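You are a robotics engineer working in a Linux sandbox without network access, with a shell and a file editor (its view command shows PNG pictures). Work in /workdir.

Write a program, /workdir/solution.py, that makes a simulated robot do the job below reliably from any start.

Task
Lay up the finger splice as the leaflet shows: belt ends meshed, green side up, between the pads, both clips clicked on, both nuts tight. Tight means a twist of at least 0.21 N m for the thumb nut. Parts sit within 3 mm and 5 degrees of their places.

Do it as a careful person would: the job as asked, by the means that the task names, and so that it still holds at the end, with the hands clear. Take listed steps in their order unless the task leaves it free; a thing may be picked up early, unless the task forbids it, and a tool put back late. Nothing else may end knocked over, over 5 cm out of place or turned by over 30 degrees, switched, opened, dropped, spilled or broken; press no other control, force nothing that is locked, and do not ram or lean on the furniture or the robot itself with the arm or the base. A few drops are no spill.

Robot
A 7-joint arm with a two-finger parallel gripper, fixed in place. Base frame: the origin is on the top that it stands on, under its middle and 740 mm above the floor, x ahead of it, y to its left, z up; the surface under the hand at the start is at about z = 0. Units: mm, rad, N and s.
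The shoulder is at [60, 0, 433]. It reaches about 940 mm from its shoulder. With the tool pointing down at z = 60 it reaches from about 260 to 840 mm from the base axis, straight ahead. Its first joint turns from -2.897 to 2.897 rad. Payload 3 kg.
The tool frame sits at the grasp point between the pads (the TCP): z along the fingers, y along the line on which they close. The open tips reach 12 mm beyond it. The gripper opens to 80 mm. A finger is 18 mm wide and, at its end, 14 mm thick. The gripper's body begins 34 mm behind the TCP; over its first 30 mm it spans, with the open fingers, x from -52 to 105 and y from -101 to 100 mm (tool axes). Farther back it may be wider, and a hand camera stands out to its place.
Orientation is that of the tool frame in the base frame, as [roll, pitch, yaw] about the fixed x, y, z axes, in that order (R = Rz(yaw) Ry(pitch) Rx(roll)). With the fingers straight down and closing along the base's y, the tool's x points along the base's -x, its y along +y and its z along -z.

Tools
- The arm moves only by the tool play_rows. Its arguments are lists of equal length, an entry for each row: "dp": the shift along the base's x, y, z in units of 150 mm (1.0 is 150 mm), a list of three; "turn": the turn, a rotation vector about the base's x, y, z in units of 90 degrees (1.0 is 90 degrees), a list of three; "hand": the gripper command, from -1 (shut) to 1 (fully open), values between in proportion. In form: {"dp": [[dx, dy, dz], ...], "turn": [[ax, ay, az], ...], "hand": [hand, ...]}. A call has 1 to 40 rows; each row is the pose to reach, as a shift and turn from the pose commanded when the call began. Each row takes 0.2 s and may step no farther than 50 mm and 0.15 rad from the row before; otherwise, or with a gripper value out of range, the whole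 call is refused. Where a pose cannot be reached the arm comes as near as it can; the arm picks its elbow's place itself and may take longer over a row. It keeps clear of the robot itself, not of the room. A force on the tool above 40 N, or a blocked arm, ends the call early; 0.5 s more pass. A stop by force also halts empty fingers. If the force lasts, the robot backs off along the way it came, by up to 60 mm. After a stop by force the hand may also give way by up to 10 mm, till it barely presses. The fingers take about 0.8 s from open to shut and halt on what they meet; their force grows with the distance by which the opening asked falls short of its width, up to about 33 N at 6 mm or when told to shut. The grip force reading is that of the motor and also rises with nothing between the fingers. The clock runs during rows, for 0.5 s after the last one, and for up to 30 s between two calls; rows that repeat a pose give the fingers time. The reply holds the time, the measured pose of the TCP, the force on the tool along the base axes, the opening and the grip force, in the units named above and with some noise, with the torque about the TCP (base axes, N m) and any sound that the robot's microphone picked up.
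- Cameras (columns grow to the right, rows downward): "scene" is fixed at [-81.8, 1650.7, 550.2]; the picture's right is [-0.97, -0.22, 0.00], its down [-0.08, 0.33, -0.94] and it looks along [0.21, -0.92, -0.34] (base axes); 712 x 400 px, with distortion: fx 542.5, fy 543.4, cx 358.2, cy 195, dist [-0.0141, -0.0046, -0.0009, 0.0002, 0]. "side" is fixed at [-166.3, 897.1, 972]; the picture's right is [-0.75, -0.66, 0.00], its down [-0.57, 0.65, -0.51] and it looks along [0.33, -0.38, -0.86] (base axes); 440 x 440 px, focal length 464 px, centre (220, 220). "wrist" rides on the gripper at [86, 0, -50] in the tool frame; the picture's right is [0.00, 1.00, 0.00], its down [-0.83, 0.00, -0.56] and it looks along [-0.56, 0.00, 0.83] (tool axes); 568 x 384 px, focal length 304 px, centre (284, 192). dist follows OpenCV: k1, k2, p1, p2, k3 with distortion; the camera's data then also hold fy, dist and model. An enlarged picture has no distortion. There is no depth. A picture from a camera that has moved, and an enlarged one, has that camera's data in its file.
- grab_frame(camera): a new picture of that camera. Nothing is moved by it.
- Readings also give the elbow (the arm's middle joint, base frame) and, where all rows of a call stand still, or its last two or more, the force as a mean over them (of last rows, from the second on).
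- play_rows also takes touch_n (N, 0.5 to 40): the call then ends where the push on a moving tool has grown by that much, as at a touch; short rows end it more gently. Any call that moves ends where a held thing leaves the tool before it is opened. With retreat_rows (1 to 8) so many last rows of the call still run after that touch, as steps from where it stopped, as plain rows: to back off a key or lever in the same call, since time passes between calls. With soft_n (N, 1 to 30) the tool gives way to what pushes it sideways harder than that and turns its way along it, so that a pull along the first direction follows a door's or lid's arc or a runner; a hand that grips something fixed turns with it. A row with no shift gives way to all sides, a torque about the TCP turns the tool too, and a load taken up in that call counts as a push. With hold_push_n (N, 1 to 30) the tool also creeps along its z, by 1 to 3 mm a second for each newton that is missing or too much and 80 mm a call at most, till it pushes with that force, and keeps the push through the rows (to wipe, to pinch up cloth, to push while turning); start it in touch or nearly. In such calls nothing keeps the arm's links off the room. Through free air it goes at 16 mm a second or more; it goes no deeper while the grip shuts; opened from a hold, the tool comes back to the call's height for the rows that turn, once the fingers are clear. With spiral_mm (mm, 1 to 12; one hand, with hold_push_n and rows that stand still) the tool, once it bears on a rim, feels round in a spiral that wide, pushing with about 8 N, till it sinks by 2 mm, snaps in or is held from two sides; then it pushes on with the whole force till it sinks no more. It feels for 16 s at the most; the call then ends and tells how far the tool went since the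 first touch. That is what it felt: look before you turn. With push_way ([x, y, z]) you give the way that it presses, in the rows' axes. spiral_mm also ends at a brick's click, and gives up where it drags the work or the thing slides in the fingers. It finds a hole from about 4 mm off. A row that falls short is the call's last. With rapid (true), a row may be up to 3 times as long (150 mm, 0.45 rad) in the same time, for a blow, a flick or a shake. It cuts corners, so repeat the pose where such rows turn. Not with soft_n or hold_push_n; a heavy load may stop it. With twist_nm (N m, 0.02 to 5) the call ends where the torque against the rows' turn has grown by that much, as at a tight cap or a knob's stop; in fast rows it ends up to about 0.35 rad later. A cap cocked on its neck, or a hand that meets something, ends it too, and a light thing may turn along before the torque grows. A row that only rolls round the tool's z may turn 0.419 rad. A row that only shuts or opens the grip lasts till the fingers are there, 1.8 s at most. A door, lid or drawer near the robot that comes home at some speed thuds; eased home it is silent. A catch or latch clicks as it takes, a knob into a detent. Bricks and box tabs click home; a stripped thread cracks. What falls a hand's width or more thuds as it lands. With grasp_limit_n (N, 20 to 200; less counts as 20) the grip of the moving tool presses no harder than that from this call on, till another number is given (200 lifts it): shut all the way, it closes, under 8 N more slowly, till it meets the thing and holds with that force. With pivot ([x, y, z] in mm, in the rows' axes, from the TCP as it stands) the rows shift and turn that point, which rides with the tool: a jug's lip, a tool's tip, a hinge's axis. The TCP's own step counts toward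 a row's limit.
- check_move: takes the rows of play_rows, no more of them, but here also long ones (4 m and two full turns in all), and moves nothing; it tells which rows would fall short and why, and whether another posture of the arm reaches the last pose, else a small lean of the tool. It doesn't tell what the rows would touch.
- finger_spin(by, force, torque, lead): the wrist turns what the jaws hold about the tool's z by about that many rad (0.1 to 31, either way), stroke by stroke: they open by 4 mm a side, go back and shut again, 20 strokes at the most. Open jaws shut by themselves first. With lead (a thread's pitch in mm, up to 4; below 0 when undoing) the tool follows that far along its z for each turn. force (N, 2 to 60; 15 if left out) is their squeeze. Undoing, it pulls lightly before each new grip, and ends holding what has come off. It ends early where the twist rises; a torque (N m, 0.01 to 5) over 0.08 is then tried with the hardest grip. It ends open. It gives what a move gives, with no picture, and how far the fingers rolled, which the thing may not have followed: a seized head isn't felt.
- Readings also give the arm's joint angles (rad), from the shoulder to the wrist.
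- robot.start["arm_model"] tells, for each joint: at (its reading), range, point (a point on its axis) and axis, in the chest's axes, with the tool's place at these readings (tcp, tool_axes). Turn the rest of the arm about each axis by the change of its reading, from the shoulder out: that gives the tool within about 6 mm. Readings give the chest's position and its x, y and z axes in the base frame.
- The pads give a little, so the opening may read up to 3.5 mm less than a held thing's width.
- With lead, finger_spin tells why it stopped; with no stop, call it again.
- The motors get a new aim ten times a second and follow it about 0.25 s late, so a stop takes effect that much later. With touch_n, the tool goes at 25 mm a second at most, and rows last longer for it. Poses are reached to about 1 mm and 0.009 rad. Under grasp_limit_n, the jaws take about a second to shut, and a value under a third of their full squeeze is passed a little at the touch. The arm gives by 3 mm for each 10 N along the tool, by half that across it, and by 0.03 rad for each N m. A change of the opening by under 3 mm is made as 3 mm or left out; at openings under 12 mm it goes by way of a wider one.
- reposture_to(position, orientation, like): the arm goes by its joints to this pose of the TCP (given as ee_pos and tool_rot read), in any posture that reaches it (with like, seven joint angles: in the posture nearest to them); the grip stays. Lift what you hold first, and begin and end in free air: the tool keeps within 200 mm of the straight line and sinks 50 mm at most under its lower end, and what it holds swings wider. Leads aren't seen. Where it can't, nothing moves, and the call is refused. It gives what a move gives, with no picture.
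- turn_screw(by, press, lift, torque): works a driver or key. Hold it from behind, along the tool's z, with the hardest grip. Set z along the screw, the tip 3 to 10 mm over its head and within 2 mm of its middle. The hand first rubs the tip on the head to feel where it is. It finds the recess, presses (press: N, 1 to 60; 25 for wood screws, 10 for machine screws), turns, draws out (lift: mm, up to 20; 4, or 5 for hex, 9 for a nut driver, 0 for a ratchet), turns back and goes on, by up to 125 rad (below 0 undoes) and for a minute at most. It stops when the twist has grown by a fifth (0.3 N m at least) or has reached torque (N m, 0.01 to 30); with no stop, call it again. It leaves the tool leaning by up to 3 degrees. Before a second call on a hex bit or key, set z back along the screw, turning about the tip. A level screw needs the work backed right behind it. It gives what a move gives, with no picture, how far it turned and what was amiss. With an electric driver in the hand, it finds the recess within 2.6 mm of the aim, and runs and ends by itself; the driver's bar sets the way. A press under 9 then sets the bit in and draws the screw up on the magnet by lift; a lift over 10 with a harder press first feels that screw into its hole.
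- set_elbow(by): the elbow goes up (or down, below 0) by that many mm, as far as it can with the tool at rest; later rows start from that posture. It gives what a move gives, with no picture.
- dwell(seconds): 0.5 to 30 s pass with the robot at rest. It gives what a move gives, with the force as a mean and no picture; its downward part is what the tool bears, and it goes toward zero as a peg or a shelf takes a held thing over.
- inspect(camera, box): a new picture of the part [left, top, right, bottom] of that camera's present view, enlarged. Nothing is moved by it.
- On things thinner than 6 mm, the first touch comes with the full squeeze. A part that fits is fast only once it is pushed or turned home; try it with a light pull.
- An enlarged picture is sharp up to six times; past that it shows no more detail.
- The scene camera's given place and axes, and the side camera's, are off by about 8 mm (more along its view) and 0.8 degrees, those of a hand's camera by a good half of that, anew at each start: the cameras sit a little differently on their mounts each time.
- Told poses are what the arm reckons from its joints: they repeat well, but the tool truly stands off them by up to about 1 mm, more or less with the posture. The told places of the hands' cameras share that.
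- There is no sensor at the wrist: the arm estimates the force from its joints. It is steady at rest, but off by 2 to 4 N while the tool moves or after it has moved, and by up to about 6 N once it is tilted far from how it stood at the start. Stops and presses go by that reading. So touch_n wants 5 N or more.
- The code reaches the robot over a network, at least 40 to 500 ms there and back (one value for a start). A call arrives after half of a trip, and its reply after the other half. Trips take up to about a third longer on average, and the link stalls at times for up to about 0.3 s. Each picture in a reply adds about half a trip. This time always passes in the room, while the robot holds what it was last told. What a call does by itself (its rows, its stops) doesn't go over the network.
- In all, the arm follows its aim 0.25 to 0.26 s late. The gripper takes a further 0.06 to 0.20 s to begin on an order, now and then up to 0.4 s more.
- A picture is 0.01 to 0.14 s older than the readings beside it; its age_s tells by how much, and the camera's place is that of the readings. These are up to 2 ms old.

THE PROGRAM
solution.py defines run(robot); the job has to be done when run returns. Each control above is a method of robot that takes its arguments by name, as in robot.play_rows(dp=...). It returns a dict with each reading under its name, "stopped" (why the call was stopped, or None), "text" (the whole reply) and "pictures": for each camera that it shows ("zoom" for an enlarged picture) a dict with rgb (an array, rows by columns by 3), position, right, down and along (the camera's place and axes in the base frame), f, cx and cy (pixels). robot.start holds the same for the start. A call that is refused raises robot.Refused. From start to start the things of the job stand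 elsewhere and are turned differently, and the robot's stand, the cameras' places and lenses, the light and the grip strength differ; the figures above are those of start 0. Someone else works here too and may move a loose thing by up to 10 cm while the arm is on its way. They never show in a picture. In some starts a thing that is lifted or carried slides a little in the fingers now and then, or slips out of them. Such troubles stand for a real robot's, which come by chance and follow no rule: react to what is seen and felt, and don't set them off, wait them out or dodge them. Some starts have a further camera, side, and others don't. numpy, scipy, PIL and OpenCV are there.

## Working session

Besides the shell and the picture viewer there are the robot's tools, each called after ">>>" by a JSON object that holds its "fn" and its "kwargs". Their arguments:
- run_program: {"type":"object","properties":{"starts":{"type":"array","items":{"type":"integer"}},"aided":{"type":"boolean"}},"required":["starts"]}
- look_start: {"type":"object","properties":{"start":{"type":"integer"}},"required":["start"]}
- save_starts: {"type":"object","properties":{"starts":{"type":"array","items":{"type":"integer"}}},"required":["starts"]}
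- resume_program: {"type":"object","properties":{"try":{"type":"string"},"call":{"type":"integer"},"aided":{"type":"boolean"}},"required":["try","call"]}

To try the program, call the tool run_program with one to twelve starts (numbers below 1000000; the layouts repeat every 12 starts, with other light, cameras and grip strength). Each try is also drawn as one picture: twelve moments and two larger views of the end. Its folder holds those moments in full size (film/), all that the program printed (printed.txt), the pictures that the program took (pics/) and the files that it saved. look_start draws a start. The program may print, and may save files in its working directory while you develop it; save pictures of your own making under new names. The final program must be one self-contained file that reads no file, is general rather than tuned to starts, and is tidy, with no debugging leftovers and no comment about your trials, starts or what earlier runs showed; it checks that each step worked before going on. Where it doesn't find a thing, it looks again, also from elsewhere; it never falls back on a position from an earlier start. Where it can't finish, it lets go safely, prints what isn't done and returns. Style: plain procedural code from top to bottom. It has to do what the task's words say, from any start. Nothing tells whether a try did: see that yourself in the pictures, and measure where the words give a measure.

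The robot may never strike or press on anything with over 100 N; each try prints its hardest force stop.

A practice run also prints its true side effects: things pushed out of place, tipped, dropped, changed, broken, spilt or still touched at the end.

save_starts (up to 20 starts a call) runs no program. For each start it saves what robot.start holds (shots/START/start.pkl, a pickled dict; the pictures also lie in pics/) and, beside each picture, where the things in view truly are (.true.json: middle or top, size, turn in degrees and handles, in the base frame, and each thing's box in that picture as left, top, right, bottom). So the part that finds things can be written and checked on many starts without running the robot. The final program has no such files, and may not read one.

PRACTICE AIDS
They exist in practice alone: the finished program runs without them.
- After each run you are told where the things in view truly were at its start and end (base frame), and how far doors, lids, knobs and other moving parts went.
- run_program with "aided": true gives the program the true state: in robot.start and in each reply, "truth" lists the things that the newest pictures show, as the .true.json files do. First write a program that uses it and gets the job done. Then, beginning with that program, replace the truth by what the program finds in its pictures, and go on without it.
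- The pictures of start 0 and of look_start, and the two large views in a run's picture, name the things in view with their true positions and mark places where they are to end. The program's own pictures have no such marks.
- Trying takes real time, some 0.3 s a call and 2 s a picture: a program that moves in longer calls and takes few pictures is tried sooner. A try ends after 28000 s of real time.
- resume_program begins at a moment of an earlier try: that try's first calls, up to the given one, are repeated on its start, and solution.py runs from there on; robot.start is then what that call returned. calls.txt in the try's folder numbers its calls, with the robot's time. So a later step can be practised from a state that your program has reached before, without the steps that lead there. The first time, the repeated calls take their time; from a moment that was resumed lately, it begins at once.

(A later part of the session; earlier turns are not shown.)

View /workdir/pics/m.png

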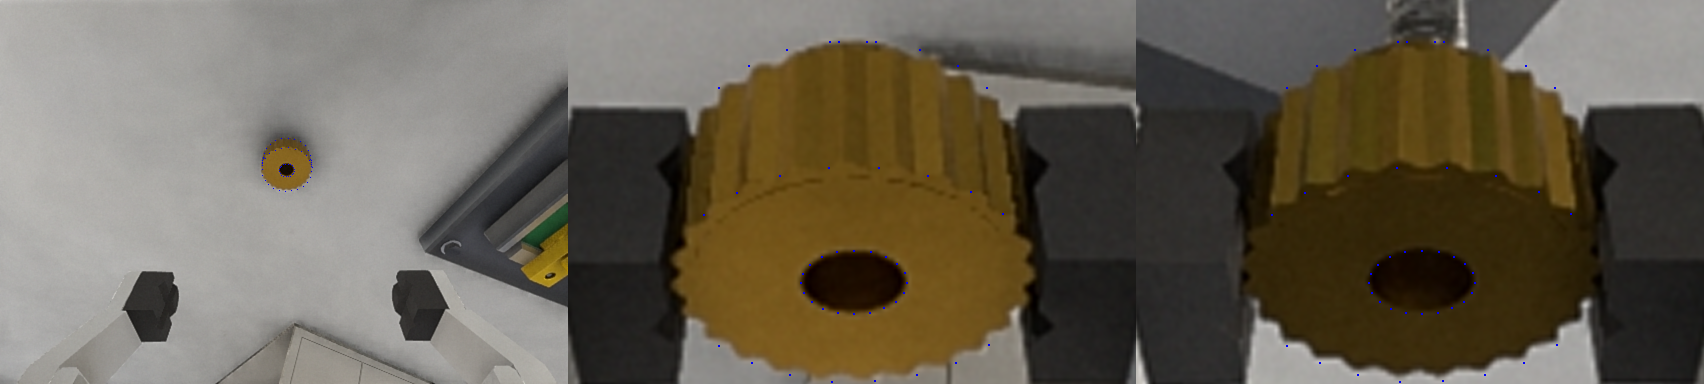

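```bash
cd /workdir; wc -l src/*.py; cat src/a_geometry.py src/b_vision.py
```

```text
  180 src/a_geometry.py
  324 src/b_vision.py
  163 src/c_arm.py
   87 src/d_survey.py
  153 src/e_plan.py
  315 src/f_job.py
 1222 total
"""Lay up a finger splice in its jig: pad, two belt ends, two clips, pad, plate and two nuts.

Lengths are in mm and poses are 4 x 4 matrices. Every thing is modelled as a few convex solids,
which serve both to find it in the wrist camera's pictures and to keep the hand clear of it.
What is known about the work cell is kept in one dict, `cell`.
"""
import functools
import itertools

import cv2
import numpy as np
from numpy.linalg import inv, norm
from scipy.optimize import least_squares
from scipy.spatial import ConvexHull
from scipy.spatial.transform import Rotation


# ---------------------------------------------------------------- poses

def turn(x=0.0, y=0.0, z=0.0):
    """Rotation by so many degrees about the fixed x, y and z axes, in that order."""
    return Rotation.from_euler('xyz', [x, y, z], degrees=True).as_matrix()


def frame(place=(0, 0, 0), axes=np.eye(3)):
    pose = np.eye(4)
    pose[:3, :3], pose[:3, 3] = axes, place
    return pose


def carry(pose, points):
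    return np.asarray(points, float) @ pose[:3, :3].T + pose[:3, 3]


def nudge(pose, step):
    """The pose shifted by step[:3] and turned about its own origin by the rotation vector step[3:]."""
    return frame(pose[:3, 3] + step[:3], Rotation.from_rotvec(step[3:]).as_matrix() @ pose[:3, :3])


def offset(pose, origin):
    """The step that nudges origin into pose."""
    return np.r_[pose[:3, 3] - origin[:3, 3], Rotation.from_matrix(pose[:3, :3] @ origin[:3, :3].T).as_rotvec()]


def apart(one, other):
    """How much two poses differ, with a degree counted about as a mm."""
    return norm(offset(one, other) * (1, 1, 1, 60, 60, 60))


def raised(pose, height):
    return frame((0, 0, height)) @ pose


def bearing(vector):
    return np.degrees(np.arctan2(vector[1], vector[0]))


def wrap(degrees):
    return (degrees + 180) % 360 - 180


# ---------------------------------------------------------------- solids

def slab(x0, x1, y0, y1, z0, z1, chamfer=0.0):
    corners = np.array(list(itertools.product((x0, x1), (y0, y1), (z0, z1))), float)
    if not chamfer:
        return corners
    inward = np.sign(corners.mean(0) - corners) * chamfer
    return np.concatenate([corners + inward * keep for keep in 1 - np.eye(3)])


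def lathe(x, y, profile, sides=16):
    angles = np.arange(sides) * 2 * np.pi / sides
    return np.array([(x + r * np.cos(a), y + r * np.sin(a), z) for r, z in profile for a in angles])


def extrude(axis, low, high, section):
    return np.array([np.insert(np.array(point, float), axis, end) for end in (low, high) for point in section])


def mirrored(solids, axis):
    return solids + [solid * np.where(np.arange(3) == axis, -1, 1) for solid in solids]


def face_planes(solid):
    planes = []
    for plane in ConvexHull(solid).equations:
        if not any(np.abs(plane - other).max() < 1e-4 for other in planes):
            planes.append(plane)
    return np.array(planes)


def distance(faces, points):
    """A lower bound of each point's distance from the solids with these faces; negative inside."""
    return np.min([(points @ planes[:, :3].T + planes[:, 3]).max(1) for planes in faces], axis=0)


def shape(solids, step, holes=()):
    """A model: its solids, their faces, and points along the edges with the two faces that meet there.

    A hole is (x, y, z, radius, facing) and adds a circle on a level face.
    """
    faces = [face_planes(solid) for solid in solids]
    rows = []
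    for solid, planes in zip(solids, faces):
        on = np.abs(solid @ planes[:, :3].T + planes[:, 3]) < 1e-4
        for i, j in zip(*np.nonzero(np.triu(on.T.astype(int) @ on, 1) >= 2)):
            first, last = solid[on[:, i] & on[:, j]][[0, -1]]
            length = norm(last - first)
            count = max(1, int(length / step))
            rows += [(first + (last - first) * (k + 0.5) / count, (last - first) / length, planes[i, :3], planes[j, :3])
                     for k in range(count)]
    rows = np.array(rows)
    point, _, one, other = rows.transpose(1, 0, 2)
    covered = np.minimum(distance(faces, point + 0.05 * (one - other)), distance(faces, point + 0.05 * (other - one)))
    rows = rows[(covered > 0) | (distance(faces, point + 0.05 * (one + other)) < 0)]
    for x, y, z, radius, facing in holes:
        rim = [(np.cos(a), np.sin(a)) for a in np.arange(20) * np.pi / 10]
        rows = np.r_[rows, [((x + radius * c, y + radius * s, z), (-s, c, 0), (0, 0, facing), (0, 0, 0)) for c, s in rim]]
    corners = np.concatenate(solids)
    return dict(solids=solids, faces=faces, corners=corners, points=rows[:, 0], tangents=rows[:, 1],
                normals=rows[:, 2:], middle=(corners.min(0) + corners.max(0)) / 2,
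                radius=norm(corners.max(0) - corners.min(0)) / 2)


# ---------------------------------------------------------------- the things of the job

def jig_solids():
    """The jig about the middle of its foot, with x along the belt."""
    wall = [(20.5, 16), (29.5, 16), (29.5, 37), (22.5, 37), (20.5, 34)]
    guide = [(20.5, 16), (32.5, 16), (32.5, 37), (22.5, 37), (20.5, 34)]
    end = mirrored([extrude(0, 106, 145, guide), lathe(122, 28, [(2.5, 37), (2.5, 43.2), (1.3, 45)], 8)], 1)
    end += [slab(145.5, 153, -32.5, 32.5, 16, 33, 1.2), slab(46, 145, -14, 14, 16, 26, 0.8),
            slab(28.5, 31.5, -20, 20, 16, 19)]
    side = [extrude(0, -28, 28, wall), lathe(0, 48, [(8, 16), (8, 39.5), (6.5, 41)]),
            lathe(0, 48, [(4, 41), (4, 64.9), (3, 66.4)])]
    return [slab(-175, 175, -66, 66, 0, 16, 2)] + mirrored(end, 0) + mirrored(side, 1)


def belt_solids():
    """A belt end with its three and a half fingers towards +x."""
    pitch = 40 / 3.5
    fingers = [[(47, y - pitch / 2), (47, y + pitch / 2), (79, y + 0.45), (79, y - 0.45)]
               for y in 20 - pitch * np.array([0.5, 1.5, 2.5])]
    fingers.append([(47, -20), (47, pitch / 2 - 20), (79, -19.55), (79, -20)])
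    return [slab(-79, 47, -20, 20, -2.5, 2.5)] + [extrude(2, -2.5, 2.5, outline) for outline in fingers]


@functools.lru_cache(None)
def hand_shape(opening):
    """The hand in the tool frame, with its fingers so far apart."""
    tip = slab(-9, 9, 0, 14, -5.5, 12)
    shank = np.r_[extrude(0, -9, 9, [(6, -5.5), (15, -5.5)]), extrude(0, -11, 11, [(14, -35), (33, -35)])]
    fingers = mirrored([solid + (0, opening / 2, 0) for solid in (tip, shank)], 1)
    body = extrude(1, -101, 101, [(-20, -34), (20, -34), (32, -75), (32, -100), (-32, -100), (-32, -75)])
    camera = extrude(1, -23, 23, [(96, -43), (106, -63), (89, -79), (30, -95), (30, -80), (76, -56)])
    wrist = [lathe(0, 0, [(46, -100), (46, -200)], 8), slab(-30, 30, -88, 0, -140, -105),
             lathe(0, 0, [(60, -165), (130, -190), (130, -270)], 8)]
    return shape(fingers + [body, camera, slab(-52, -30, -16, 16, -85, -47)] + wrist, 7)


JIG = shape(jig_solids(), 3)
JIG_FOOT = shape(jig_solids()[:1], 5)
LEAFLET = shape([extrude(0, -210, 210, [(92, 0), (-64, 265), (-96, 0)])], 10)
STAND = shape([slab(-190, 150, -125, 210, 66, 100), lathe(40, 0, [(100, 100), (90, 500)], 8)], 15)
REST = shape([slab(-58, -46, -65, 65, 0, 14), slab(34, 46, -65, 65, 0, 14), slab(-46, 34, -15, 15, 0, 8)], 5)
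SHAPES = {
    'pad': shape([slab(-28, 28, -20, 20, -5, 5, 1.5)], 1.5),
    'belt': shape(belt_solids(), 2),
    'clip': shape([slab(-8.6, 8.6, -18, 18, -14.5, -8.2, 1.1), slab(-8.8, 8.8, -35.7, 35.7, -8.2, 0.4),
                   slab(-9, 9, -17, 17, 0.4, 14.5, 2.2)], 1.5,
                  [(0, y, z, 3, up) for y in (-28, 28) for z, up in ((-8.2, -1), (0.4, 1))]),
    'plate': shape([slab(-24.8, 24.8, -61.8, 61.8, -5.85, 5.85)], 2,
                   [(0, y, 5.85 * up, 4.75, up) for y in (-48, 48) for up in (-1, 1)]),
    'nut': shape([lathe(0, 0, [(14.8, -4), (14.8, 8.9)], 24), lathe(0, 0, [(9.6, -9), (9.6, -4)], 24)], 2,
                 [(0, 0, 8.9 * up, 4.35, up) for up in (-1, 1)]),
}
# The soft pad as it looks in a grip across its length, and across its width.
SQUEEZED_PAD = {56: shape([slab(-26.8, 26.8, -20.2, 20.2, -5, 5, 1.5)], 1.5),
                40: shape([slab(-28.2, 28.2, -18.8, 18.8, -5, 5, 1.5)], 1.5)}
# ---------------------------------------------------------------- pictures

def make_view(cell, picture):
    """A wrist picture with all that is needed to measure in it."""
    rgb = picture['rgb'].astype(np.float32)
    light = cv2.GaussianBlur((rgb / 255) ** 2.2, (0, 0), 0.8)
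    return dict(rgb=rgb, light=light, soft=255 * light ** 0.23, f=picture['f'],
                centre=np.array([picture['cx'], picture['cy']], float), tool=cell['tool'],
                pose=cell['tool'] @ cell['mount'], opening=round(cell['opening']))


def project(view, points):
    local = carry(inv(view['pose']), points)
    return view['centre'] + view['f'] * local[..., :2] / np.maximum(local[..., 2:], 1.0)


def on_level(view, pixel, height):
    """Where the ray through a pixel meets the level of that height."""
    ray = view['pose'][:3, :3] @ np.r_[(pixel - view['centre']) / view['f'], 1]
    return view['pose'][:3, 3] + ray * (height - view['pose'][2, 3]) / min(ray[2], -1e-3)


def in_picture(view, pixels, border=3):
    return ((pixels > border) & (pixels < np.array(view['rgb'].shape[1::-1]) - border)).all(-1)


def sample(image, pixels):
    pixels = (pixels - 0.5).astype(np.float32)
    return cv2.remap(image, pixels[..., 0], pixels[..., 1], cv2.INTER_LINEAR, borderMode=cv2.BORDER_REPLICATE)


def silhouette(view, solids, pose):
    mask = np.zeros(view['rgb'].shape[:2], np.uint8)
    for solid in solids:
        pixels = np.clip(project(view, carry(pose, solid)) - 0.5, -20000, 20000)
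        cv2.fillConvexPoly(mask, cv2.convexHull(np.int32(pixels * 16)), 1, shift=4)
    return mask


def hidden(faces, points, eye, grow):
    """Which points these solids, grown by so much, hide from the eye."""
    result = np.zeros(len(points), bool)
    for planes in faces:
        rate = (eye - points) @ planes[:, :3].T
        share = (grow - points @ planes[:, :3].T - planes[:, 3]) / np.where(np.abs(rate) < 1e-9, 1e-9, rate)
        result |= np.where(rate < 0, share, 0).max(1).clip(0) < np.where(rate >= 0, share, 1).min(1)
    return result


# ---------------------------------------------------------------- fitting a model to the edges in pictures

def visible_edges(model, pose, view, others):
    """The model's outline and sharp edges in this view, as points and tangents in the base frame."""
    eye = view['pose'][:3, 3]
    local_eye = carry(inv(pose), eye)
    facing = np.einsum('nkj,nj->nk', model['normals'], local_eye - model['points']) > 0
    sharp = (model['normals'][:, 0] * model['normals'][:, 1]).sum(1) < 0.6
    points = carry(pose, model['points'])
    keep = np.nonzero(((facing[:, 0] != facing[:, 1]) | (facing[:, 0] & sharp)) & in_picture(view, project(view, points)))[0]
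    keep = keep[~hidden(model['faces'], model['points'][keep], local_eye, -0.05)]
    blockers = [(hand_shape(view['opening'])['faces'][:4], view['tool'], 2.5)]
    for faces, place, grow in blockers + [(other['faces'], place, -0.3) for other, place in others]:
        keep = keep[~hidden(faces, carry(inv(place), points[keep]), carry(inv(place), eye), grow)]
    return points[keep], model['tangents'][keep] @ pose[:3, :3].T


def edge_pixels(view, points, tangents):
    """Edge points in the picture, with the directions along and across the edge."""
    pixels = project(view, points)
    along = project(view, points + tangents) - pixels
    along /= np.maximum(norm(along, axis=1, keepdims=True), 1e-9)
    return pixels, along, along[:, ::-1] * (-1, 1)


def scan(model, pose, view, span, others=()):
    """The pose shifted, by up to so many mm each way, to where its edges best lie on the picture's."""
    points, tangents = visible_edges(model, pose, view, others)
    if len(points) < 12:
        return pose
    points, tangents = points[::1 + len(points) // 500], tangents[::1 + len(points) // 500]
    across = edge_pixels(view, points, tangents)[2]
    sideways = np.linspace(-span, span, 25)
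    shifts = np.array(list(itertools.product(sideways, sideways, sideways[::4]))) @ view['pose'][:3, :3].T
    slopes = np.dstack(np.gradient(cv2.GaussianBlur(view['soft'].mean(2), (0, 0), 0.7))[::-1])
    merit = np.sqrt(np.abs((sample(slopes, project(view, points + shifts[:, None])) * across).sum(2))).mean(1)
    return frame(shifts[merit.argmax()]) @ pose


def match_edges(view, points, tangents, reach):
    """Looks across each edge point, so many pixels far, for the edge in the picture.

    Gives the directions across, how far off the edge was found, and its strength.
    """
    pixels, along, across = edge_pixels(view, points, tangents)
    steps = np.arange(-reach - 1, reach + 1.01, 0.5)
    line = pixels[:, None] + across[:, None] * steps[:, None]
    light = sum(sample(view['light'], line + along[:, None] * side) for side in (-1.5, 0, 1.5)) / 3
    contrast, slope = (norm(profile[:, 2:] - profile[:, :-2], axis=2) for profile in (255 * light ** 0.23, light))
    here = contrast[:, 1:-1]
    peaks = (here >= contrast[:, :-2]) & (here > contrast[:, 2:])
    merit = peaks * np.sqrt(here) * np.exp(-1.4 * (steps[2:-2] / reach) ** 2)
    rows, best = np.arange(len(points)), merit.argmax(1)
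    found, strength = merit[rows, best] > 0, here[rows, best]
    # The lens blurs the light itself, so an edge lies where that is steepest rather than the tone.
    near = np.clip(best[:, None] + np.arange(-1, 4), 1, slope.shape[1] - 2)
    best = near[rows, slope[rows[:, None], near].argmax(1)]
    before, here, after = (slope[rows, best + k] for k in (-1, 0, 1))
    fine = np.clip(0.25 * (before - after) / np.minimum(before - 2 * here + after, -1e-9), -0.3, 0.3)
    return across, found * (steps[1:-1][best] + fine), found * strength


def fit(model, pose, views, slack, reaches, others=(), axes=np.eye(3)):
    """Fits the pose to the pictures; slack says how far it may be off, in mm and rad along the given axes.

    Gives the pose and the share of the visible edge points that the pictures bear out.
    """
    scaled = np.kron(np.eye(2), axes) / np.array(slack, float)
    guess, weight, support = pose, scaled @ scaled.T, 0.0
    for reach in reaches:
        rows = []
        for view in views:
            points, tangents = visible_edges(model, pose, view, others)
            if len(points):
                across, miss, strength = match_edges(view, points, tangents, reach)
                local = carry(inv(view['pose']), points)
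                pull = np.c_[across, -(across * local[:, :2]).sum(1) / local[:, 2]] * view['f'] / local[:, 2:]
                pull = pull @ view['pose'][:3, :3].T
                rows.append(np.c_[pull, np.cross(points - pose[:3, 3], pull), miss, strength])
        if sum(map(len, rows)) < 12:
            return pose, 0.0
        rows = np.concatenate(rows)
        effect, miss, strength = rows[:, :6], rows[:, 6], rows[:, 7]
        step = np.zeros(6)
        for _ in range(5):
            trust = np.clip((strength - 1.5) / 10, 0, 1) / (1 + ((miss - effect @ step) / (0.3 * reach)) ** 2) / reach
            step = np.linalg.solve(effect.T @ (effect * trust[:, None]) + weight,
                                   effect.T @ (miss * trust) - weight @ offset(pose, guess))
        pose = nudge(pose, step)
        support = np.mean((np.abs(miss - effect @ step) < 0.9) & (strength > 3))
    return pose, support


# ---------------------------------------------------------------- finding the jig and the leaflet

def bench_colour(views):
    pixels = np.concatenate([view['rgb'][:280].reshape(-1, 3) for view in views])
    return np.median(pixels[pixels.sum(1) > np.percentile(pixels.sum(1), 85)], axis=0)


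def find_jig(views):
    """The dark foot with its two bright beds, matched in each view as if seen from straight above."""
    x, y = np.meshgrid(np.arange(-300, 1000, 4.0), np.arange(-900, 900, 4.0))
    grid = np.stack([x, y, np.full_like(x, 18)], -1)
    patch = np.stack(np.meshgrid(np.arange(-200, 201, 4.0), np.arange(-200, 201, 4.0)), -1)
    best, best_support = None, 0.45
    for view in views:
        pixels = project(view, grid)
        plan = np.where(in_picture(view, pixels), sample(view['soft'].mean(2), pixels), np.float32(170))
        guesses = []
        for yaw in range(0, 180, 4):
            u, v = np.abs(patch @ turn(z=yaw)[:2, :2]).transpose(2, 0, 1)
            foot, beds = (u < 175) & (v < 66), (u > 46) & (u < 145) & (v < 14)
            dark, bright = foot & ~beds, (u < 190) & (v < 85) & ~foot | beds
            merit = cv2.matchTemplate(plan, np.float32(bright / bright.sum() - dark / dark.sum()), cv2.TM_CCORR)
            row, column = np.unravel_index(merit.argmax(), merit.shape)
            guesses.append((merit.max(), x[row, column] + 200, y[row, column] + 200, yaw))
        _, x0, y0, yaw = max(guesses)
        pose = frame((x0, y0, 0), turn(z=bearing((x0, y0)) + wrap(2 * (yaw - bearing((x0, y0)))) / 2))
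        slack = (20, 20, 10, 0.01, 0.01, 0.1)
        pose, _ = fit(JIG_FOOT, pose, [view], slack, (6, 4, 3))
        pose, support = fit(JIG, pose, [view], slack, (2, 2))
        support *= in_picture(view, project(view, carry(pose, JIG_FOOT['points']))).mean()
        if support > best_support:
            best, best_support = pose, support
    return best


def find_leaflet(cell, views):
    """The cream, printed panel that stands beside the jig and faces it."""
    u, v = np.meshgrid(np.linspace(-200, 200, 15), np.linspace(0.03, 0.97, 11))
    face = np.stack([u, 92 - 156 * v, 265 * v], -1).reshape(-1, 3)
    poses = [cell['jig'] @ frame(axes=turn(z=side)) @ frame((along, -away, 0), turn(z=skew))
             for side in (0, 180) for along in range(-300, 301, 20) for away in range(200, 421, 15) for skew in (-12, -6, 0, 6, 12)]
    points = np.array([carry(pose, face) for pose in poses])
    merit = 0
    for view in views:
        colour = cv2.blur(view['rgb'], (5, 5)) / cell['white'] + 0.01
        warmth = np.log(colour[..., 0] / colour[..., 2])
        printed = cv2.blur(np.float32(cv2.morphologyEx(view['soft'].mean(2), cv2.MORPH_BLACKHAT, np.ones((5, 5))) > 12), (15, 15))
        panel = 0.5 * ((warmth > 0.02) & (warmth < 0.2)) + 0.7 * (printed > 0.03) - 0.45
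        pixels = project(view, points)
        merit = merit + (sample(np.float32(panel), pixels) * in_picture(view, pixels)).sum(1)
    if merit.max() < 15:
        return None
    return fit(LEAFLET, poses[merit.argmax()], views, (20, 20, 3, 0.003, 0.003, 0.1), (10, 6, 4, 3))[0]


# ---------------------------------------------------------------- finding the loose parts

HUES = {'pad': (-12, 22), 'belt': (125, 160), 'clip': (42, 62), 'nut': (35, 45)}

# The ways a part may lie: its turn about x and y, the height of its middle, and the yaws that look different.
LIES = {
    'pad': [(0, 0, 5, 180), (90, 0, 20, 180)],
    'belt': [(0, 0, 16.5, 360), (0, 0, 2.5, 360)],
    'clip': [(0, 0, 14.5, 180), (0, 90, 9, 360), (0, 180, 14.5, 180)],
    'nut': [(0, 0, 9, 1), (0, 180, 9, 1), (0, 90, 15, 360)],
}


def colour_mask(cell, view, kind):
    hue, saturation, value = cv2.split(cv2.cvtColor(np.float32(view['rgb'] / cell['white']), cv2.COLOR_RGB2HSV))
    low, high = HUES[kind]
    return ((hue - low) % 360 < high - low) & (saturation > (0.3 if kind == 'belt' else 0.42)) & (value > 0.38)


def open_pixels(cell, view):
    """Where a loose part could show: not behind the fingers, the stand or the leaflet, nor on a part in its place."""
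    covered = silhouette(view, hand_shape(view['opening'])['solids'][:4], view['tool'])
    for model, pose in cell['tall'] + cell['laid']:
        if carry(inv(view['pose']), carry(pose, model['solids'][0]))[:, 2].min() > -200:
            covered |= silhouette(view, model['solids'], pose)
    return cv2.dilate(covered, np.ones((5, 5))) == 0


def likeness(cell, view, kind, pose, free):
    """How well the picture's colours agree with the part's silhouette, and how much of the part is in sight."""
    model = SHAPES[kind]
    pixels = project(view, carry(pose, model['points']))
    in_sight = (in_picture(view, pixels) & (sample(np.float32(free), pixels[None])[0] > 0.5)).mean()
    outline = (silhouette(view, model['solids'], pose) > 0) & free
    around = (cv2.dilate(np.uint8(outline), np.ones((13, 13))) > 0) & free & ~outline
    colour = view['rgb'] / cell['white']
    floor = (colour.max(2) < 0.42) & (silhouette(view, JIG['solids'], cell['jig']) == 0)
    farther = (cv2.dilate(np.uint8(outline), np.ones((25, 25))) > 0) & free & ~outline & ~around
    if outline.sum() < 20 or (floor & farther).sum() > 0.4 * farther.sum():
        return 0.0, in_sight
    if kind == 'plate':
        face = np.median(colour[outline], axis=0)
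        return (np.abs(colour[outline] - face).max(1) < 0.1).mean() * (face[2] > max(0.5, face[0] - 0.01)), in_sight
    coloured = colour_mask(cell, view, kind)
    return (outline & coloured).sum() / (outline.sum() + (around & coloured).sum()), in_sight


def blob_guesses(view, kind, evidence, pixel):
    """For each way to lie, the poses whose silhouettes best explain the colour around this pixel.

    They are matched in a small picture as the camera would take it looking straight down.
    """
    model, eye, middle = SHAPES[kind], view['pose'][:3, 3], on_level(view, pixel, 10)
    zoom = 36 / model['radius']
    small = dict(rgb=np.zeros((100, 100)), f=zoom * (eye[2] - 10), pose=frame(eye, turn(x=180)), centre=0)
    small['centre'] = 50 - project(small, middle)
    x, y = np.meshgrid((np.arange(160) - 79.5) / zoom, (79.5 - np.arange(160)) / zoom)
    grid = project(view, middle + np.stack([x, y, 0 * x], -1))
    patch = sample(evidence, grid) * in_picture(view, grid, 0)
    guesses = []
    for roll, pitch, height, span in LIES[kind]:
        trials = []
        for yaw in range(0, span, 4 if kind == 'belt' else 10):
            pose = frame(on_level(view, pixel, height), turn(roll, pitch, yaw))
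            merit = cv2.matchTemplate(patch, np.float32(silhouette(small, model['solids'], pose)), cv2.TM_CCORR)
            row, column = np.unravel_index(merit.argmax(), merit.shape)
            trials.append((merit.max(), yaw, frame(np.array([column - 30, 30 - row, 0]) * (eye[2] - height) / small['f']) @ pose))
        first = max(trials)
        guesses += [first] + sorted(trial for trial in trials if abs(wrap(trial[1] - first[1])) > 135)[-1:]
    best = max(guess[0] for guess in guesses)
    return [pose for merit, _, pose in guesses if merit > 0.8 * best]


def plate_guesses(view, free):
    """Poses of the plate from pairs of dark holes that lie as far apart as its own."""
    grey = view['soft'].mean(2)
    width = int(24 * view['f'] / view['pose'][2, 3]) | 1
    pits = (grey < 0.85 * cv2.morphologyEx(grey, cv2.MORPH_CLOSE, np.ones((width, width)))) & free
    _, _, stats, centres = cv2.connectedComponentsWithStats(np.uint8(pits))
    holes = []
    for area, pixel in zip(stats[1:, cv2.CC_STAT_AREA], centres[1:] + 0.5):
        point = on_level(view, pixel, 12)
        if 20 < area * (norm(point - view['pose'][:3, 3]) / view['f']) ** 2 < 220:
            holes.append(point)
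    return [frame((a + b) / 2 - (0, 0, 6), turn(z=bearing(a - b) + 90))
            for a, b in itertools.combinations(holes, 2) if abs(norm(a - b) - 96) < 8]


def spot_parts(cell, view, kind):
    """The loose parts of one kind in a view, as (quality, pose), the best first."""
    free = open_pixels(cell, view)
    if kind == 'plate':
        guesses = plate_guesses(view, free)
    else:
        colour = colour_mask(cell, view, kind) & free
        _, _, stats, centres = cv2.connectedComponentsWithStats(cv2.morphologyEx(np.uint8(colour), cv2.MORPH_CLOSE, np.ones((3, 3))))
        guesses = []
        for area, pixel in zip(stats[1:, cv2.CC_STAT_AREA], centres[1:] + 0.5):
            point = on_level(view, pixel, 10)
            share = area * (norm(point - view['pose'][:3, 3]) / view['f'] / SHAPES[kind]['radius']) ** 2
            if 0.25 < share < 6 and norm(point[:2]) < 1050:
                guesses += blob_guesses(view, kind, np.float32(2.0 * colour - free), pixel)
    found = []
    for pose in guesses:
        pixels = view['f'] / norm(pose[:3, 3] - view['pose'][:3, 3])
        reaches = [max(2, round(pixels * reach)) for reach in (5, 3, 2, 1)]
        pose, support = fit(SHAPES[kind], pose, [view], (20, 20, 0.3, 0.004, 0.004, 0.3), reaches, fixtures(cell))
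        agreement, in_sight = likeness(cell, view, kind, pose, free)
        if agreement > 0.6 and in_sight > 0.4 and (kind != 'plate' or support > 0.55):
            usual = pose[2, 2] > 0.9 and (kind != 'belt' or pose[2, 3] > 10)
            found.append((agreement + 0.5 * support + 0.2 * in_sight + 0.05 * usual, pose))
    return distinct(kind, found)


def distinct(kind, found):
    """Of sightings (quality, pose) at one place only the best, and the best of all first."""
    result = []
    for quality, pose in sorted(found, key=lambda sighting: -sighting[0]):
        level = [carry(inv(other), [np.r_[pose[:2, 3], other[2, 3]]]) for _, other in result]
        if all(distance(SHAPES[kind]['faces'], point)[0] > 8 for point in level):
            result.append((quality, pose))
    return result


def fixtures(cell):
    """All that stays where it is, as (model, pose)."""
    return [(JIG, cell['jig'])] + cell['tall'] + cell['laid']
```

```bash
cd /workdir; cat src/c_arm.py src/d_survey.py
```

```text
# ---------------------------------------------------------------- the arm

SHOULDER = np.array([60.0, 0.0, 433.0])
DOWN = np.diag([-1.0, 1.0, -1.0])
YAW_LIMITS = (-125, 235)


def heading(yaw, pitch=0.0):
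    """Tool axes with the camera looking towards yaw; a positive pitch leans the fingers that way too."""
    return turn(y=-pitch, z=yaw) @ DOWN


def backed(tool, length):
    return tool @ frame((0, 0, -length))


def polar(tool):
    """A tool pose as the arm feels it: radius, azimuth, height, two leans and the wrist's yaw."""
    flat = tool[:2, 3] - SHOULDER[:2]
    axes = turn(z=-bearing(flat)) @ tool[:3, :3] @ DOWN
    tilt = np.arccos(np.clip(axes[2, 2], -1, 1))
    lean = np.cross((0, 0, 1), axes[:, 2]) / np.sinc(tilt / np.pi)
    yaw = bearing(Rotation.from_rotvec(-lean).apply(axes[:, 0]))
    return np.array([norm(flat), bearing(flat), tool[2, 3], lean[0], lean[1], (yaw - YAW_LIMITS[0]) % 360 + YAW_LIMITS[0]])


def from_polar(values):
    radius, azimuth, height, lean_x, lean_y, yaw = values
    axes = Rotation.from_rotvec((lean_x, lean_y, 0)).as_matrix() @ heading(yaw)
    return frame(SHOULDER * (1, 1, 0), turn(z=azimuth)) @ frame((radius, 0, height), axes)


def strain(tool):
    """How awkward a tool pose is for the arm; infinite where the wrist is plainly out of reach."""
    local = carry(inv(backed(tool, 207)), SHOULDER)
    stretch = np.hypot(local[2], norm(local[:2]) - 88)
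    if not 235 < stretch < 719:
        return np.inf
    return max(0, stretch - 700) / 6 + max(0, 290 - stretch) / 20 + max(0, abs(polar(tool)[5] - 45) - 115) / 30


def note(cell, reply):
    cell['tool'] = frame(reply['ee_pos'], Rotation.from_euler('xyz', reply['tool_rot']).as_matrix())
    cell['opening'], cell['reply'] = reply['grip_width'], reply
    return reply


def spaced(keys, length, angle=0.13):
    """Poses on straight lines through the keys, in steps no greater than this."""
    poses = []
    for start, end in zip(keys, keys[1:]):
        step = offset(end, start)
        count = max(1, int(np.ceil(max(norm(step[:3]) / length, norm(step[3:]) / angle))))
        poses += [nudge(start, step * (k + 1) / count) for k in range(count)]
    return poses


def as_rows(cell, poses):
    steps = np.array([offset(pose, cell['aim']) for pose in poses])
    for before, step in zip(steps, steps[1:]):
        if norm(step[3:] - before[3:]) > np.pi:
            step[3:] *= 1 - 2 * np.pi / norm(step[3:])
    return dict(dp=(steps[:, :3] / 150).tolist(), turn=(steps[:, 3:] / (np.pi / 2)).tolist(), hand=[cell['hand']] * len(poses))


def move(cell, keys, length=40.0, **options):
    """Moves the tool through these poses, so many mm to a row. Tells whether it went all the way unstopped.

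    Rows count from the commanded pose, which no reply tells. So cell['aim'] keeps track of it: after a stop it
    lies on the rows' line, and what error creeps in is taken out bit by bit with the measured pose.
    """
    poses = spaced([cell['aim']] + keys + keys[-1:], length)
    while poses:
        batch, poses = poses[:24], poses[24:]
        reply = note(cell, cell['robot'].play_rows(**as_rows(cell, batch), **options))
        error = offset(cell['tool'], batch[-1])
        if reply['stopped'] or norm(error[:3]) > 6 or norm(error[3:]) > 0.06:
            nearest = min(spaced([cell['aim']] + batch, 0.3), key=lambda pose: apart(pose, cell['tool']))
            cell['aim'] = nearest if apart(nearest, cell['tool']) < 4 else cell['tool']
            return False
        cell['aim'] = nudge(batch[-1], 0.25 * error)
    return True


def set_opening(cell, opening):
    """The opening that the fingers take from the next move on."""
    cell['hand'] = float(np.clip(opening / 40 - 1, -1, 1))


def work_fingers(cell, opening):
    set_opening(cell, opening)
    note(cell, cell['robot'].play_rows(**as_rows(cell, [cell['aim']] * 5)))


def in_reach(cell, keys):
    return 'fall short' not in cell['robot'].check_move(**as_rows(cell, keys))['text']


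def reposture(cell, tool):
    """Goes to a pose in free air by the joints, which also brings the elbow back on top."""
    _, azimuth, _, _, _, yaw = polar(tool)
    like = [np.radians(azimuth), 0.0, 0.0, 2.1, 0.0, 1.2, -np.radians(yaw)]
    reply = note(cell, cell['robot'].reposture_to(
        position=tool[:3, 3].tolist(), orientation=Rotation.from_matrix(tool[:3, :3]).as_euler('xyz').tolist(), like=like))
    cell['aim'] = cell['tool'] if reply['stopped'] else tool


def look(cell):
    return make_view(cell, cell['robot'].grab_frame(camera='wrist')['pictures']['wrist'])


# ---------------------------------------------------------------- keeping clear

def gap(one, other):
    """About how far apart two things (model, pose) are, up to 30 mm."""
    least = 30.0
    for (model, pose), (solid, place) in ((one, other), (other, one)):
        points = carry(inv(place) @ pose, model['points'])
        for corners, planes in zip(solid['solids'], solid['faces']):
            near = points[((points > corners.min(0) - least) & (points < corners.max(0) + least)).all(1)]
            if len(near):
                least = min(least, distance([planes], near).min())
    return least


def is_clear(thing, things, margin):
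    """Whether a thing keeps this far from the bench and the others; from the tall ones it keeps farther."""
    model, pose = thing
    if carry(pose, model['corners'])[:, 2].min() < min(margin, 1.0):
        return False
    for other, place in things:
        near = norm(carry(pose, model['middle']) - carry(place, other['middle'])) < model['radius'] + other['radius'] + 30
        if near and gap(thing, (other, place)) < (12 if other is STAND or other is LEAFLET else margin):
            return False
    return True


def surroundings(cell, but=None):
    """All that the hand has to keep clear of, as (model, pose)."""
    return fixtures(cell) + [(SHAPES[part['kind']], part['pose']) for part in cell['loose'] if part is not but]


def route(start, goal, height):
    """Key poses of a way that rises to this height, swings round the shoulder and sinks to the goal."""
    first, last = polar(start), polar(goal)
    swing = np.abs(last - first)[[1, 5]].max()
    for end in (first, last):
        end[2] = max(end[2], height)
        end[0] = max(end[0], 300) if swing > 15 else end[0]
    count = 1 + int(max(swing / 20, norm(start[:3, 3] - goal[:3, 3]) / 120))
    return [from_polar(first + (last - first) * k / count) for k in range(count + 1)] + [goal]


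def travel(cell, goal):
    """Takes the hand, with what it holds, to the goal by the lowest way that is clear."""
    things = surroundings(cell)
    moving = [(hand_shape(round(cell['opening'])), np.eye(4))]
    moving += [(SHAPES[cell['held']['kind']], cell['held']['pose'])] if cell['held'] else []
    for height in (0, 80, 100, 120, 150, 200, 260, 330):
        keys = route(cell['aim'], goal, height)
        if all(is_clear((model, tool @ pose), things, 8) for tool in keys[:1] + spaced(keys[:-1], 20, 0.2) for model, pose in moving):
            return move(cell, keys)
    return False
# ---------------------------------------------------------------- getting to know the cell

def high_view(cell, azimuth, radius=270, pitch=-17):
    """A picture from high up, looking out along an azimuth, with the fingers shut out of the way."""
    set_opening(cell, 0)
    if cell['tool'][2, 3] < 400:
        top = polar(cell['aim'])
        top[0], top[2] = np.clip(top[0], 300, 650), 420
        move(cell, [raised(cell['aim'], 30), from_polar(top)])
    camera = SHOULDER * (1, 1, 0) + turn(z=azimuth) @ (radius, 0, 670)
    axes = heading(azimuth, pitch)
    reposture(cell, frame(camera - axes @ cell['mount'][:3, 3], axes))
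    return look(cell)


def aimed_at(cell, target, yaw, pitch, away):
    """The tool pose that has the target in the middle of the picture, so far away."""
    axes = heading(yaw, pitch)
    return frame(target - axes @ carry(cell['mount'], (0, 0, away)), axes)


def solve_mount(cell, told_mount, sightings):
    """How the camera truly sits on the hand, and where the jig stands, from the jig's pose in several views."""
    def misfit(values):
        mount, jig = nudge(told_mount, values[:6]), nudge(cell['jig'], values[6:])
        errors = [offset(tool @ mount @ seen, jig) / ((1, 1, 1, 0.012, 0.012, 0.003) * np.array(norm(seen[:3, 3]) / 700))
                  for tool, seen in sightings]
        return np.r_[np.ravel(errors), values[:6] / (8, 8, 10, 0.01, 0.01, 0.01), jig[2] / (0.003, 0.003, np.inf, 0.6)]

    values = least_squares(misfit, np.zeros(12), x_scale='jac', loss='soft_l1', f_scale=2).x
    cell['mount'], cell['jig'] = nudge(told_mount, values[:6]), nudge(cell['jig'], values[6:])


def sight_jig(cell, view, spans):
    """The jig's pose before the camera, with the tool's pose; nothing if the picture doesn't bear it out."""
    for span in spans:
        pose = scan(JIG, cell['jig'], view, span, cell['tall'])
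        pose, support = fit(JIG, pose, [view], (10, 10, 10, 0.02, 0.02, 0.02), (5, 4, 3, 2, 2), cell['tall'])
        if support > 0.6:
            return [(view['tool'], inv(view['pose']) @ pose)]
    return []


def calibrate(cell):
    """Views the jig from several sides and distances, to correct the told place of the camera."""
    told_mount, sightings = cell['mount'], []
    for x, y, yaw, pitch, away in ((0, 0, 0, -30, 420), (0, 30, 90, -10, 300), (-40, 0, 150, 10, 260), (60, 0, 90, -25, 170),
                                   (0, -30, -80, -30, 330), (-50, 0, -90, 5, 170), (0, 0, 0, 0, 200)):
        tool = aimed_at(cell, carry(cell['jig'], (x, y, 25)), bearing(cell['jig'][:, 0]) + yaw, pitch, away)
        if strain(tool) < 2 and is_clear((hand_shape(0), tool), fixtures(cell), 15) and travel(cell, tool):
            view = look(cell)
            sightings += sight_jig(cell, view, (24, 12, 40) if len(sightings) < 3 else (8, 16))
            solve_mount(cell, told_mount, sightings)
            cell['views'] += [view] if away > 250 else []
    if len(sightings) < 3:
        raise RuntimeError('the jig could not be measured')
    for view in cell['views']:
        view['pose'] = view['tool'] @ cell['mount']


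def list_parts(cell, kind, views):
    """Replaces what is known of the loose parts of one kind by what these views show."""
    found = distinct(kind, [sighting for view in views for sighting in spot_parts(cell, view, kind)])
    cell['loose'] = [part for part in cell['loose'] if part['kind'] != kind]
    cell['loose'] += [dict(kind=kind, pose=pose) for _, pose in found[:cell['wanted'].count(kind)]]


def survey(cell):
    """Finds the jig, the leaflet and the loose parts, and calibrates the camera."""
    side = 1 if cell['tool'][1, 3] > 0 else -1
    cell['views'] = [high_view(cell, side * azimuth) for azimuth in (64, 21, -22, -65)]
    jig = find_jig(cell['views'])
    if jig is None:
        cell['views'] += [high_view(cell, side * azimuth, 330, -27) for azimuth in (-100, -45, 0, 45, 100)]
        jig = find_jig(cell['views'])
    if jig is None:
        raise RuntimeError('the jig was not found')
    cell['jig'], cell['white'] = jig, bench_colour(cell['views'])
    leaflet = find_leaflet(cell, cell['views'])
    cell['tall'] += [] if leaflet is None else [(LEAFLET, leaflet)]
    calibrate(cell)
    if leaflet is not None:
        cell['tall'][-1] = LEAFLET, fit(LEAFLET, leaflet, cell['views'], (10, 10, 1, 0.002, 0.002, 0.05), (6, 4, 3))[0]
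        if carry(inv(cell['jig']), leaflet[:3, 3])[1] > 0:
            cell['jig'] = cell['jig'] @ frame(axes=turn(z=180))
    for kind in SHAPES:
        list_parts(cell, kind, cell['views'])
```

```bash
cd /workdir; cat src/e_plan.py
```

```text
# ---------------------------------------------------------------- choosing a grasp

# Where the fingers may take a part: the point between the pads, the part's axis along which they close,
# the width there, and a cost. Grips that cost 10 or more only serve to move a part, not to lay it in.
GRIPS = {
    'pad': [((0, y, 0), 0, 56, abs(y) / 5) for y in (0, -9, 9)] + [((x, 0, 0), 1, 40, 10 + abs(x) / 10) for x in (0, -16, 16)],
    'belt': [((x, 0, 0), 1, 40, abs(x + 6) / 20) for x in (-6, 9, 23, -25)] + [((x, 0, 0), 1, 40, 12) for x in (38, -62)],
    'clip': [((0, 0, 9.5), 1, 34, 0), ((0, 0, 11.5), 1, 34, 1), ((0, 0, 13.5), 1, 34, 12), ((0, 0, -4), 1, 72, 11), ((0, 0, 7.5), 0, 18, 10)]
            + [((0, y, 0), 2, 29, 10 + abs(y) / 10) for y in (0, -9, 9)] + [((0, y, -4), 2, 9, 13) for y in (-29, 29)]
            + [((0, y, -4), 0, 17.4, 13) for y in (-29, 29)],
    'plate': [((0, y, 0), 0, 50, abs(y) / 8) for y in (0, -18, 18)] + [((0, y, 0), 0, 50, 12) for y in (-40, 40)],
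    'nut': [((0, 0, 3), 1, 30, 0)],
}
# The turns that leave a part looking the same.
SYMMETRIES = {
    'pad': [turn(x=x, z=z) for x in (0, 180) for z in (0, 180)],
    'belt': [turn()],
    'clip': [turn(z=z) for z in (0, 180)],
    'plate': [turn(x=x, z=z) for x in (0, 180) for z in (0, 180)],
    'nut': [turn(z=z) for z in range(0, 360, 30)],
}
# How far the finger tips stay above a part's underside, and the most the hand may lean when it lays the part in.
TIP_HEIGHT = {'pad': 4.5, 'belt': -3.5, 'clip': 2.0, 'plate': 2.5, 'nut': 3.5}
LEAN = {'pad': 12, 'belt': 22, 'clip': 12, 'plate': 12, 'nut': 3}
STAND_OFF = 95.0


def lean(pose):
    return np.degrees(np.arccos(min(1.0, abs(pose[2, 2]))))


def underside(kind, pose):
    return carry(pose, SHAPES[kind]['corners'])[:, 2].min()


def grasps(kind, pose):
    """All ways to take a part as it lies, as dicts of the tool pose, the width, the opening and a cost."""
    upright = np.abs(pose[2, :3]).argmax()
    down = -pose[:3, upright] * np.sign(pose[2, upright])
    bottom = (carry(pose, SHAPES[kind]['corners']) @ down).max()
    tip_height = max(TIP_HEIGHT[kind], (1.2 if kind == 'belt' else 2.0) - underside(kind, pose))
    result = []
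    for (point, axis, width, cost), spin in itertools.product(GRIPS[kind], SYMMETRIES[kind] if kind == 'nut' else (turn(), -turn())):
        closing = pose[:3, :3] @ spin[:, axis]
        if abs(closing @ down) > 0.1:
            continue
        for pitch in (0, 5, 10, 15, 20, 25, 30, 35, -5, -10, -20, -30, -38, -45, -52):
            axes = np.c_[np.cross(closing, down), closing, down] @ turn(y=-pitch)
            place = carry(pose, point) - 4.5 * axes[:, 2]
            tips = carry(frame(place, axes), [(-9, 0, 12), (9, 0, 12)])
            place -= down * max(0, (tips @ down).max() - bottom + tip_height)
            result.append(dict(tool=frame(place, axes), width=width, cost=cost + abs(pitch) / 12, final=cost < 10))
    return result


def roomy_opening(cell, part, grasp):
    """The widest of a few openings with which the hand can come down on this grasp, or None."""
    things, own = surroundings(cell, part), (SHAPES[part['kind']], part['pose'])
    if gap((hand_shape(round(grasp['width']) + 3), grasp['tool']), own) < 0.3:
        return None
    for spare in (22, 14, 8):
        hand = hand_shape(min(80, round(grasp['width']) + spare))
        if all(is_clear((hand, backed(grasp['tool'], back)), things, 1.5) for back in (0, 15, 40, STAND_OFF)):
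            return min(80, grasp['width'] + spare)
    return None


def seated_tools(cell, kind, seat, held, width):
    """The tool poses that put a part, held so, in its seat without the hand meeting anything; easiest first."""
    tools = [cell['jig'] @ seat @ frame(axes=symmetry) @ inv(held) for symmetry in SYMMETRIES[kind]]
    tools = sorted((tool for tool in tools if tool[2, 2] < 0 and lean(tool) < LEAN[kind] and strain(tool) < np.inf),
                   key=lambda tool: strain(tool) + abs(polar(tool)[5] - 45) / 200)
    hand = hand_shape(round(width) + 2)
    return (tool for tool in tools if is_clear((hand, tool), fixtures(cell), 0.3))


def is_bare(cell, place):
    """Whether the pictures show bare bench around this place."""
    ring = place + np.array([(r * np.cos(a), r * np.sin(a), 0) for r in (20, 45, 70) for a in np.arange(12) * np.pi / 6])
    for view in cell['views']:
        pixels = project(view, ring)
        if in_picture(view, pixels).all():
            colours = sample(view['rgb'], pixels[None])[0] / cell['white']
            if np.mean((colours.min(1) > 0.55) & (np.ptp(colours, axis=1) < 0.12)) > 0.95:
                return True
    return False


def spare_places(cell):
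    """Places on the bench beside the jig where a part can be set down and taken anew."""
    places = [carry(cell['jig'], (x, y, 0)) * (1, 1, 0) for y in (185, 145, -150) for x in (20, 90, -50, 160, -120)]
    return [place for place in places if 370 < norm(place[:2] - SHOULDER[:2]) < 700 and is_bare(cell, place)]


def resting_tools(cell, part, held, width, axes):
    """Tool poses that set a held part down on a spare place, turned so but for its yaw; easiest first."""
    kind = part['kind']
    things = surroundings(cell, part)
    resting = [frame((0, 0, -underside(kind, frame(axes=axes))), turn(z=yaw) @ axes) for yaw in range(0, 360, 30)]
    hand = hand_shape(min(80, round(width) + 14))
    drop = max(0, 1.1 - carry(resting[0] @ inv(held), hand['corners'])[:, 2].min())
    for place in cell['spare'] if drop < 6 else ():
        poses = sorted((raised(frame(place), drop) @ pose for pose in resting), key=lambda pose: abs(polar(pose @ inv(held))[5] - 45))
        for pose in poses[:8]:
            tool = pose @ inv(held)
            if strain(tool) < 1 and is_clear((SHAPES[kind], raised(pose, 2)), things, 28) and is_clear((hand, tool), things, 8):
                yield tool


def ways_to_rest(kind, pose, tool):
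    """How a part taken with this tool pose may be turned to rest on the bench, as (axes, whether it is then right side up).

    Turning about the closing axis, it may also be left a few degrees short, from where it settles by itself.
    """
    level = np.abs(pose[2, :3]).argmax()
    up = pose[:3, level] * np.sign(pose[2, level])
    flat = Rotation.align_vectors([(0, 0, 1)], [up])[0].as_matrix()
    either_side = kind in ('pad', 'plate')
    ways = []
    for angle in (0, 90, -90, 82, -82):
        axes = Rotation.from_rotvec(flat @ tool[:3, 1] * np.radians(angle)).as_matrix() @ flat @ pose[:3, :3]
        now, then = (abs(z) if either_side else z for z in (pose[2, 2], axes[2, 2]))
        if angle == 0 or (then > now + 0.4 and kind != 'belt'):
            ways.append((axes, angle != 0))
    return ways[1:] + ways[:1]


def choose_grasp(cell, part, seat, tried):
    """The best grasp: one that lays the part in at once, else one that rights it, else one that brings it within easy reach."""
    kind, pose = part['kind'], part['pose']
    options = [dict(grasp, cost=grasp['cost'] + strain(grasp['tool'])) for grasp in grasps(kind, pose)]
    options = sorted((grasp for grasp in options if grasp['cost'] < np.inf), key=lambda grasp: grasp['cost'])
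    options = [grasp for grasp in options if all(apart(grasp['tool'], tool) > 4 for tool in tried)]
    for aim in ('seat', 'right', 'move'):
        checks = 0
        for grasp in options if aim == 'seat' else sorted(options, key=lambda grasp: grasp['cost'] - 10 * (not grasp['final'])):
            held = inv(grasp['tool']) @ pose
            if aim == 'seat':
                goals = seated_tools(cell, kind, seat, held, grasp['width']) if grasp['final'] else ()
            else:
                ways = [axes for axes, righted in ways_to_rest(kind, pose, grasp['tool']) if righted == (aim == 'right')]
                goals = (tool for axes in ways for tool in resting_tools(cell, part, held, grasp['width'], axes))
            if next(iter(goals), None) is None:
                continue
            if 'opening' not in grasp:
                opening, above = roomy_opening(cell, part, grasp), backed(grasp['tool'], STAND_OFF)
                checks += opening is not None
                grasp['opening'] = opening and in_reach(cell, route(cell['aim'], above, 200) + [grasp['tool']]) and opening
            if grasp['opening']:
                return grasp
            if checks >= 14:
                break
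    return None
```

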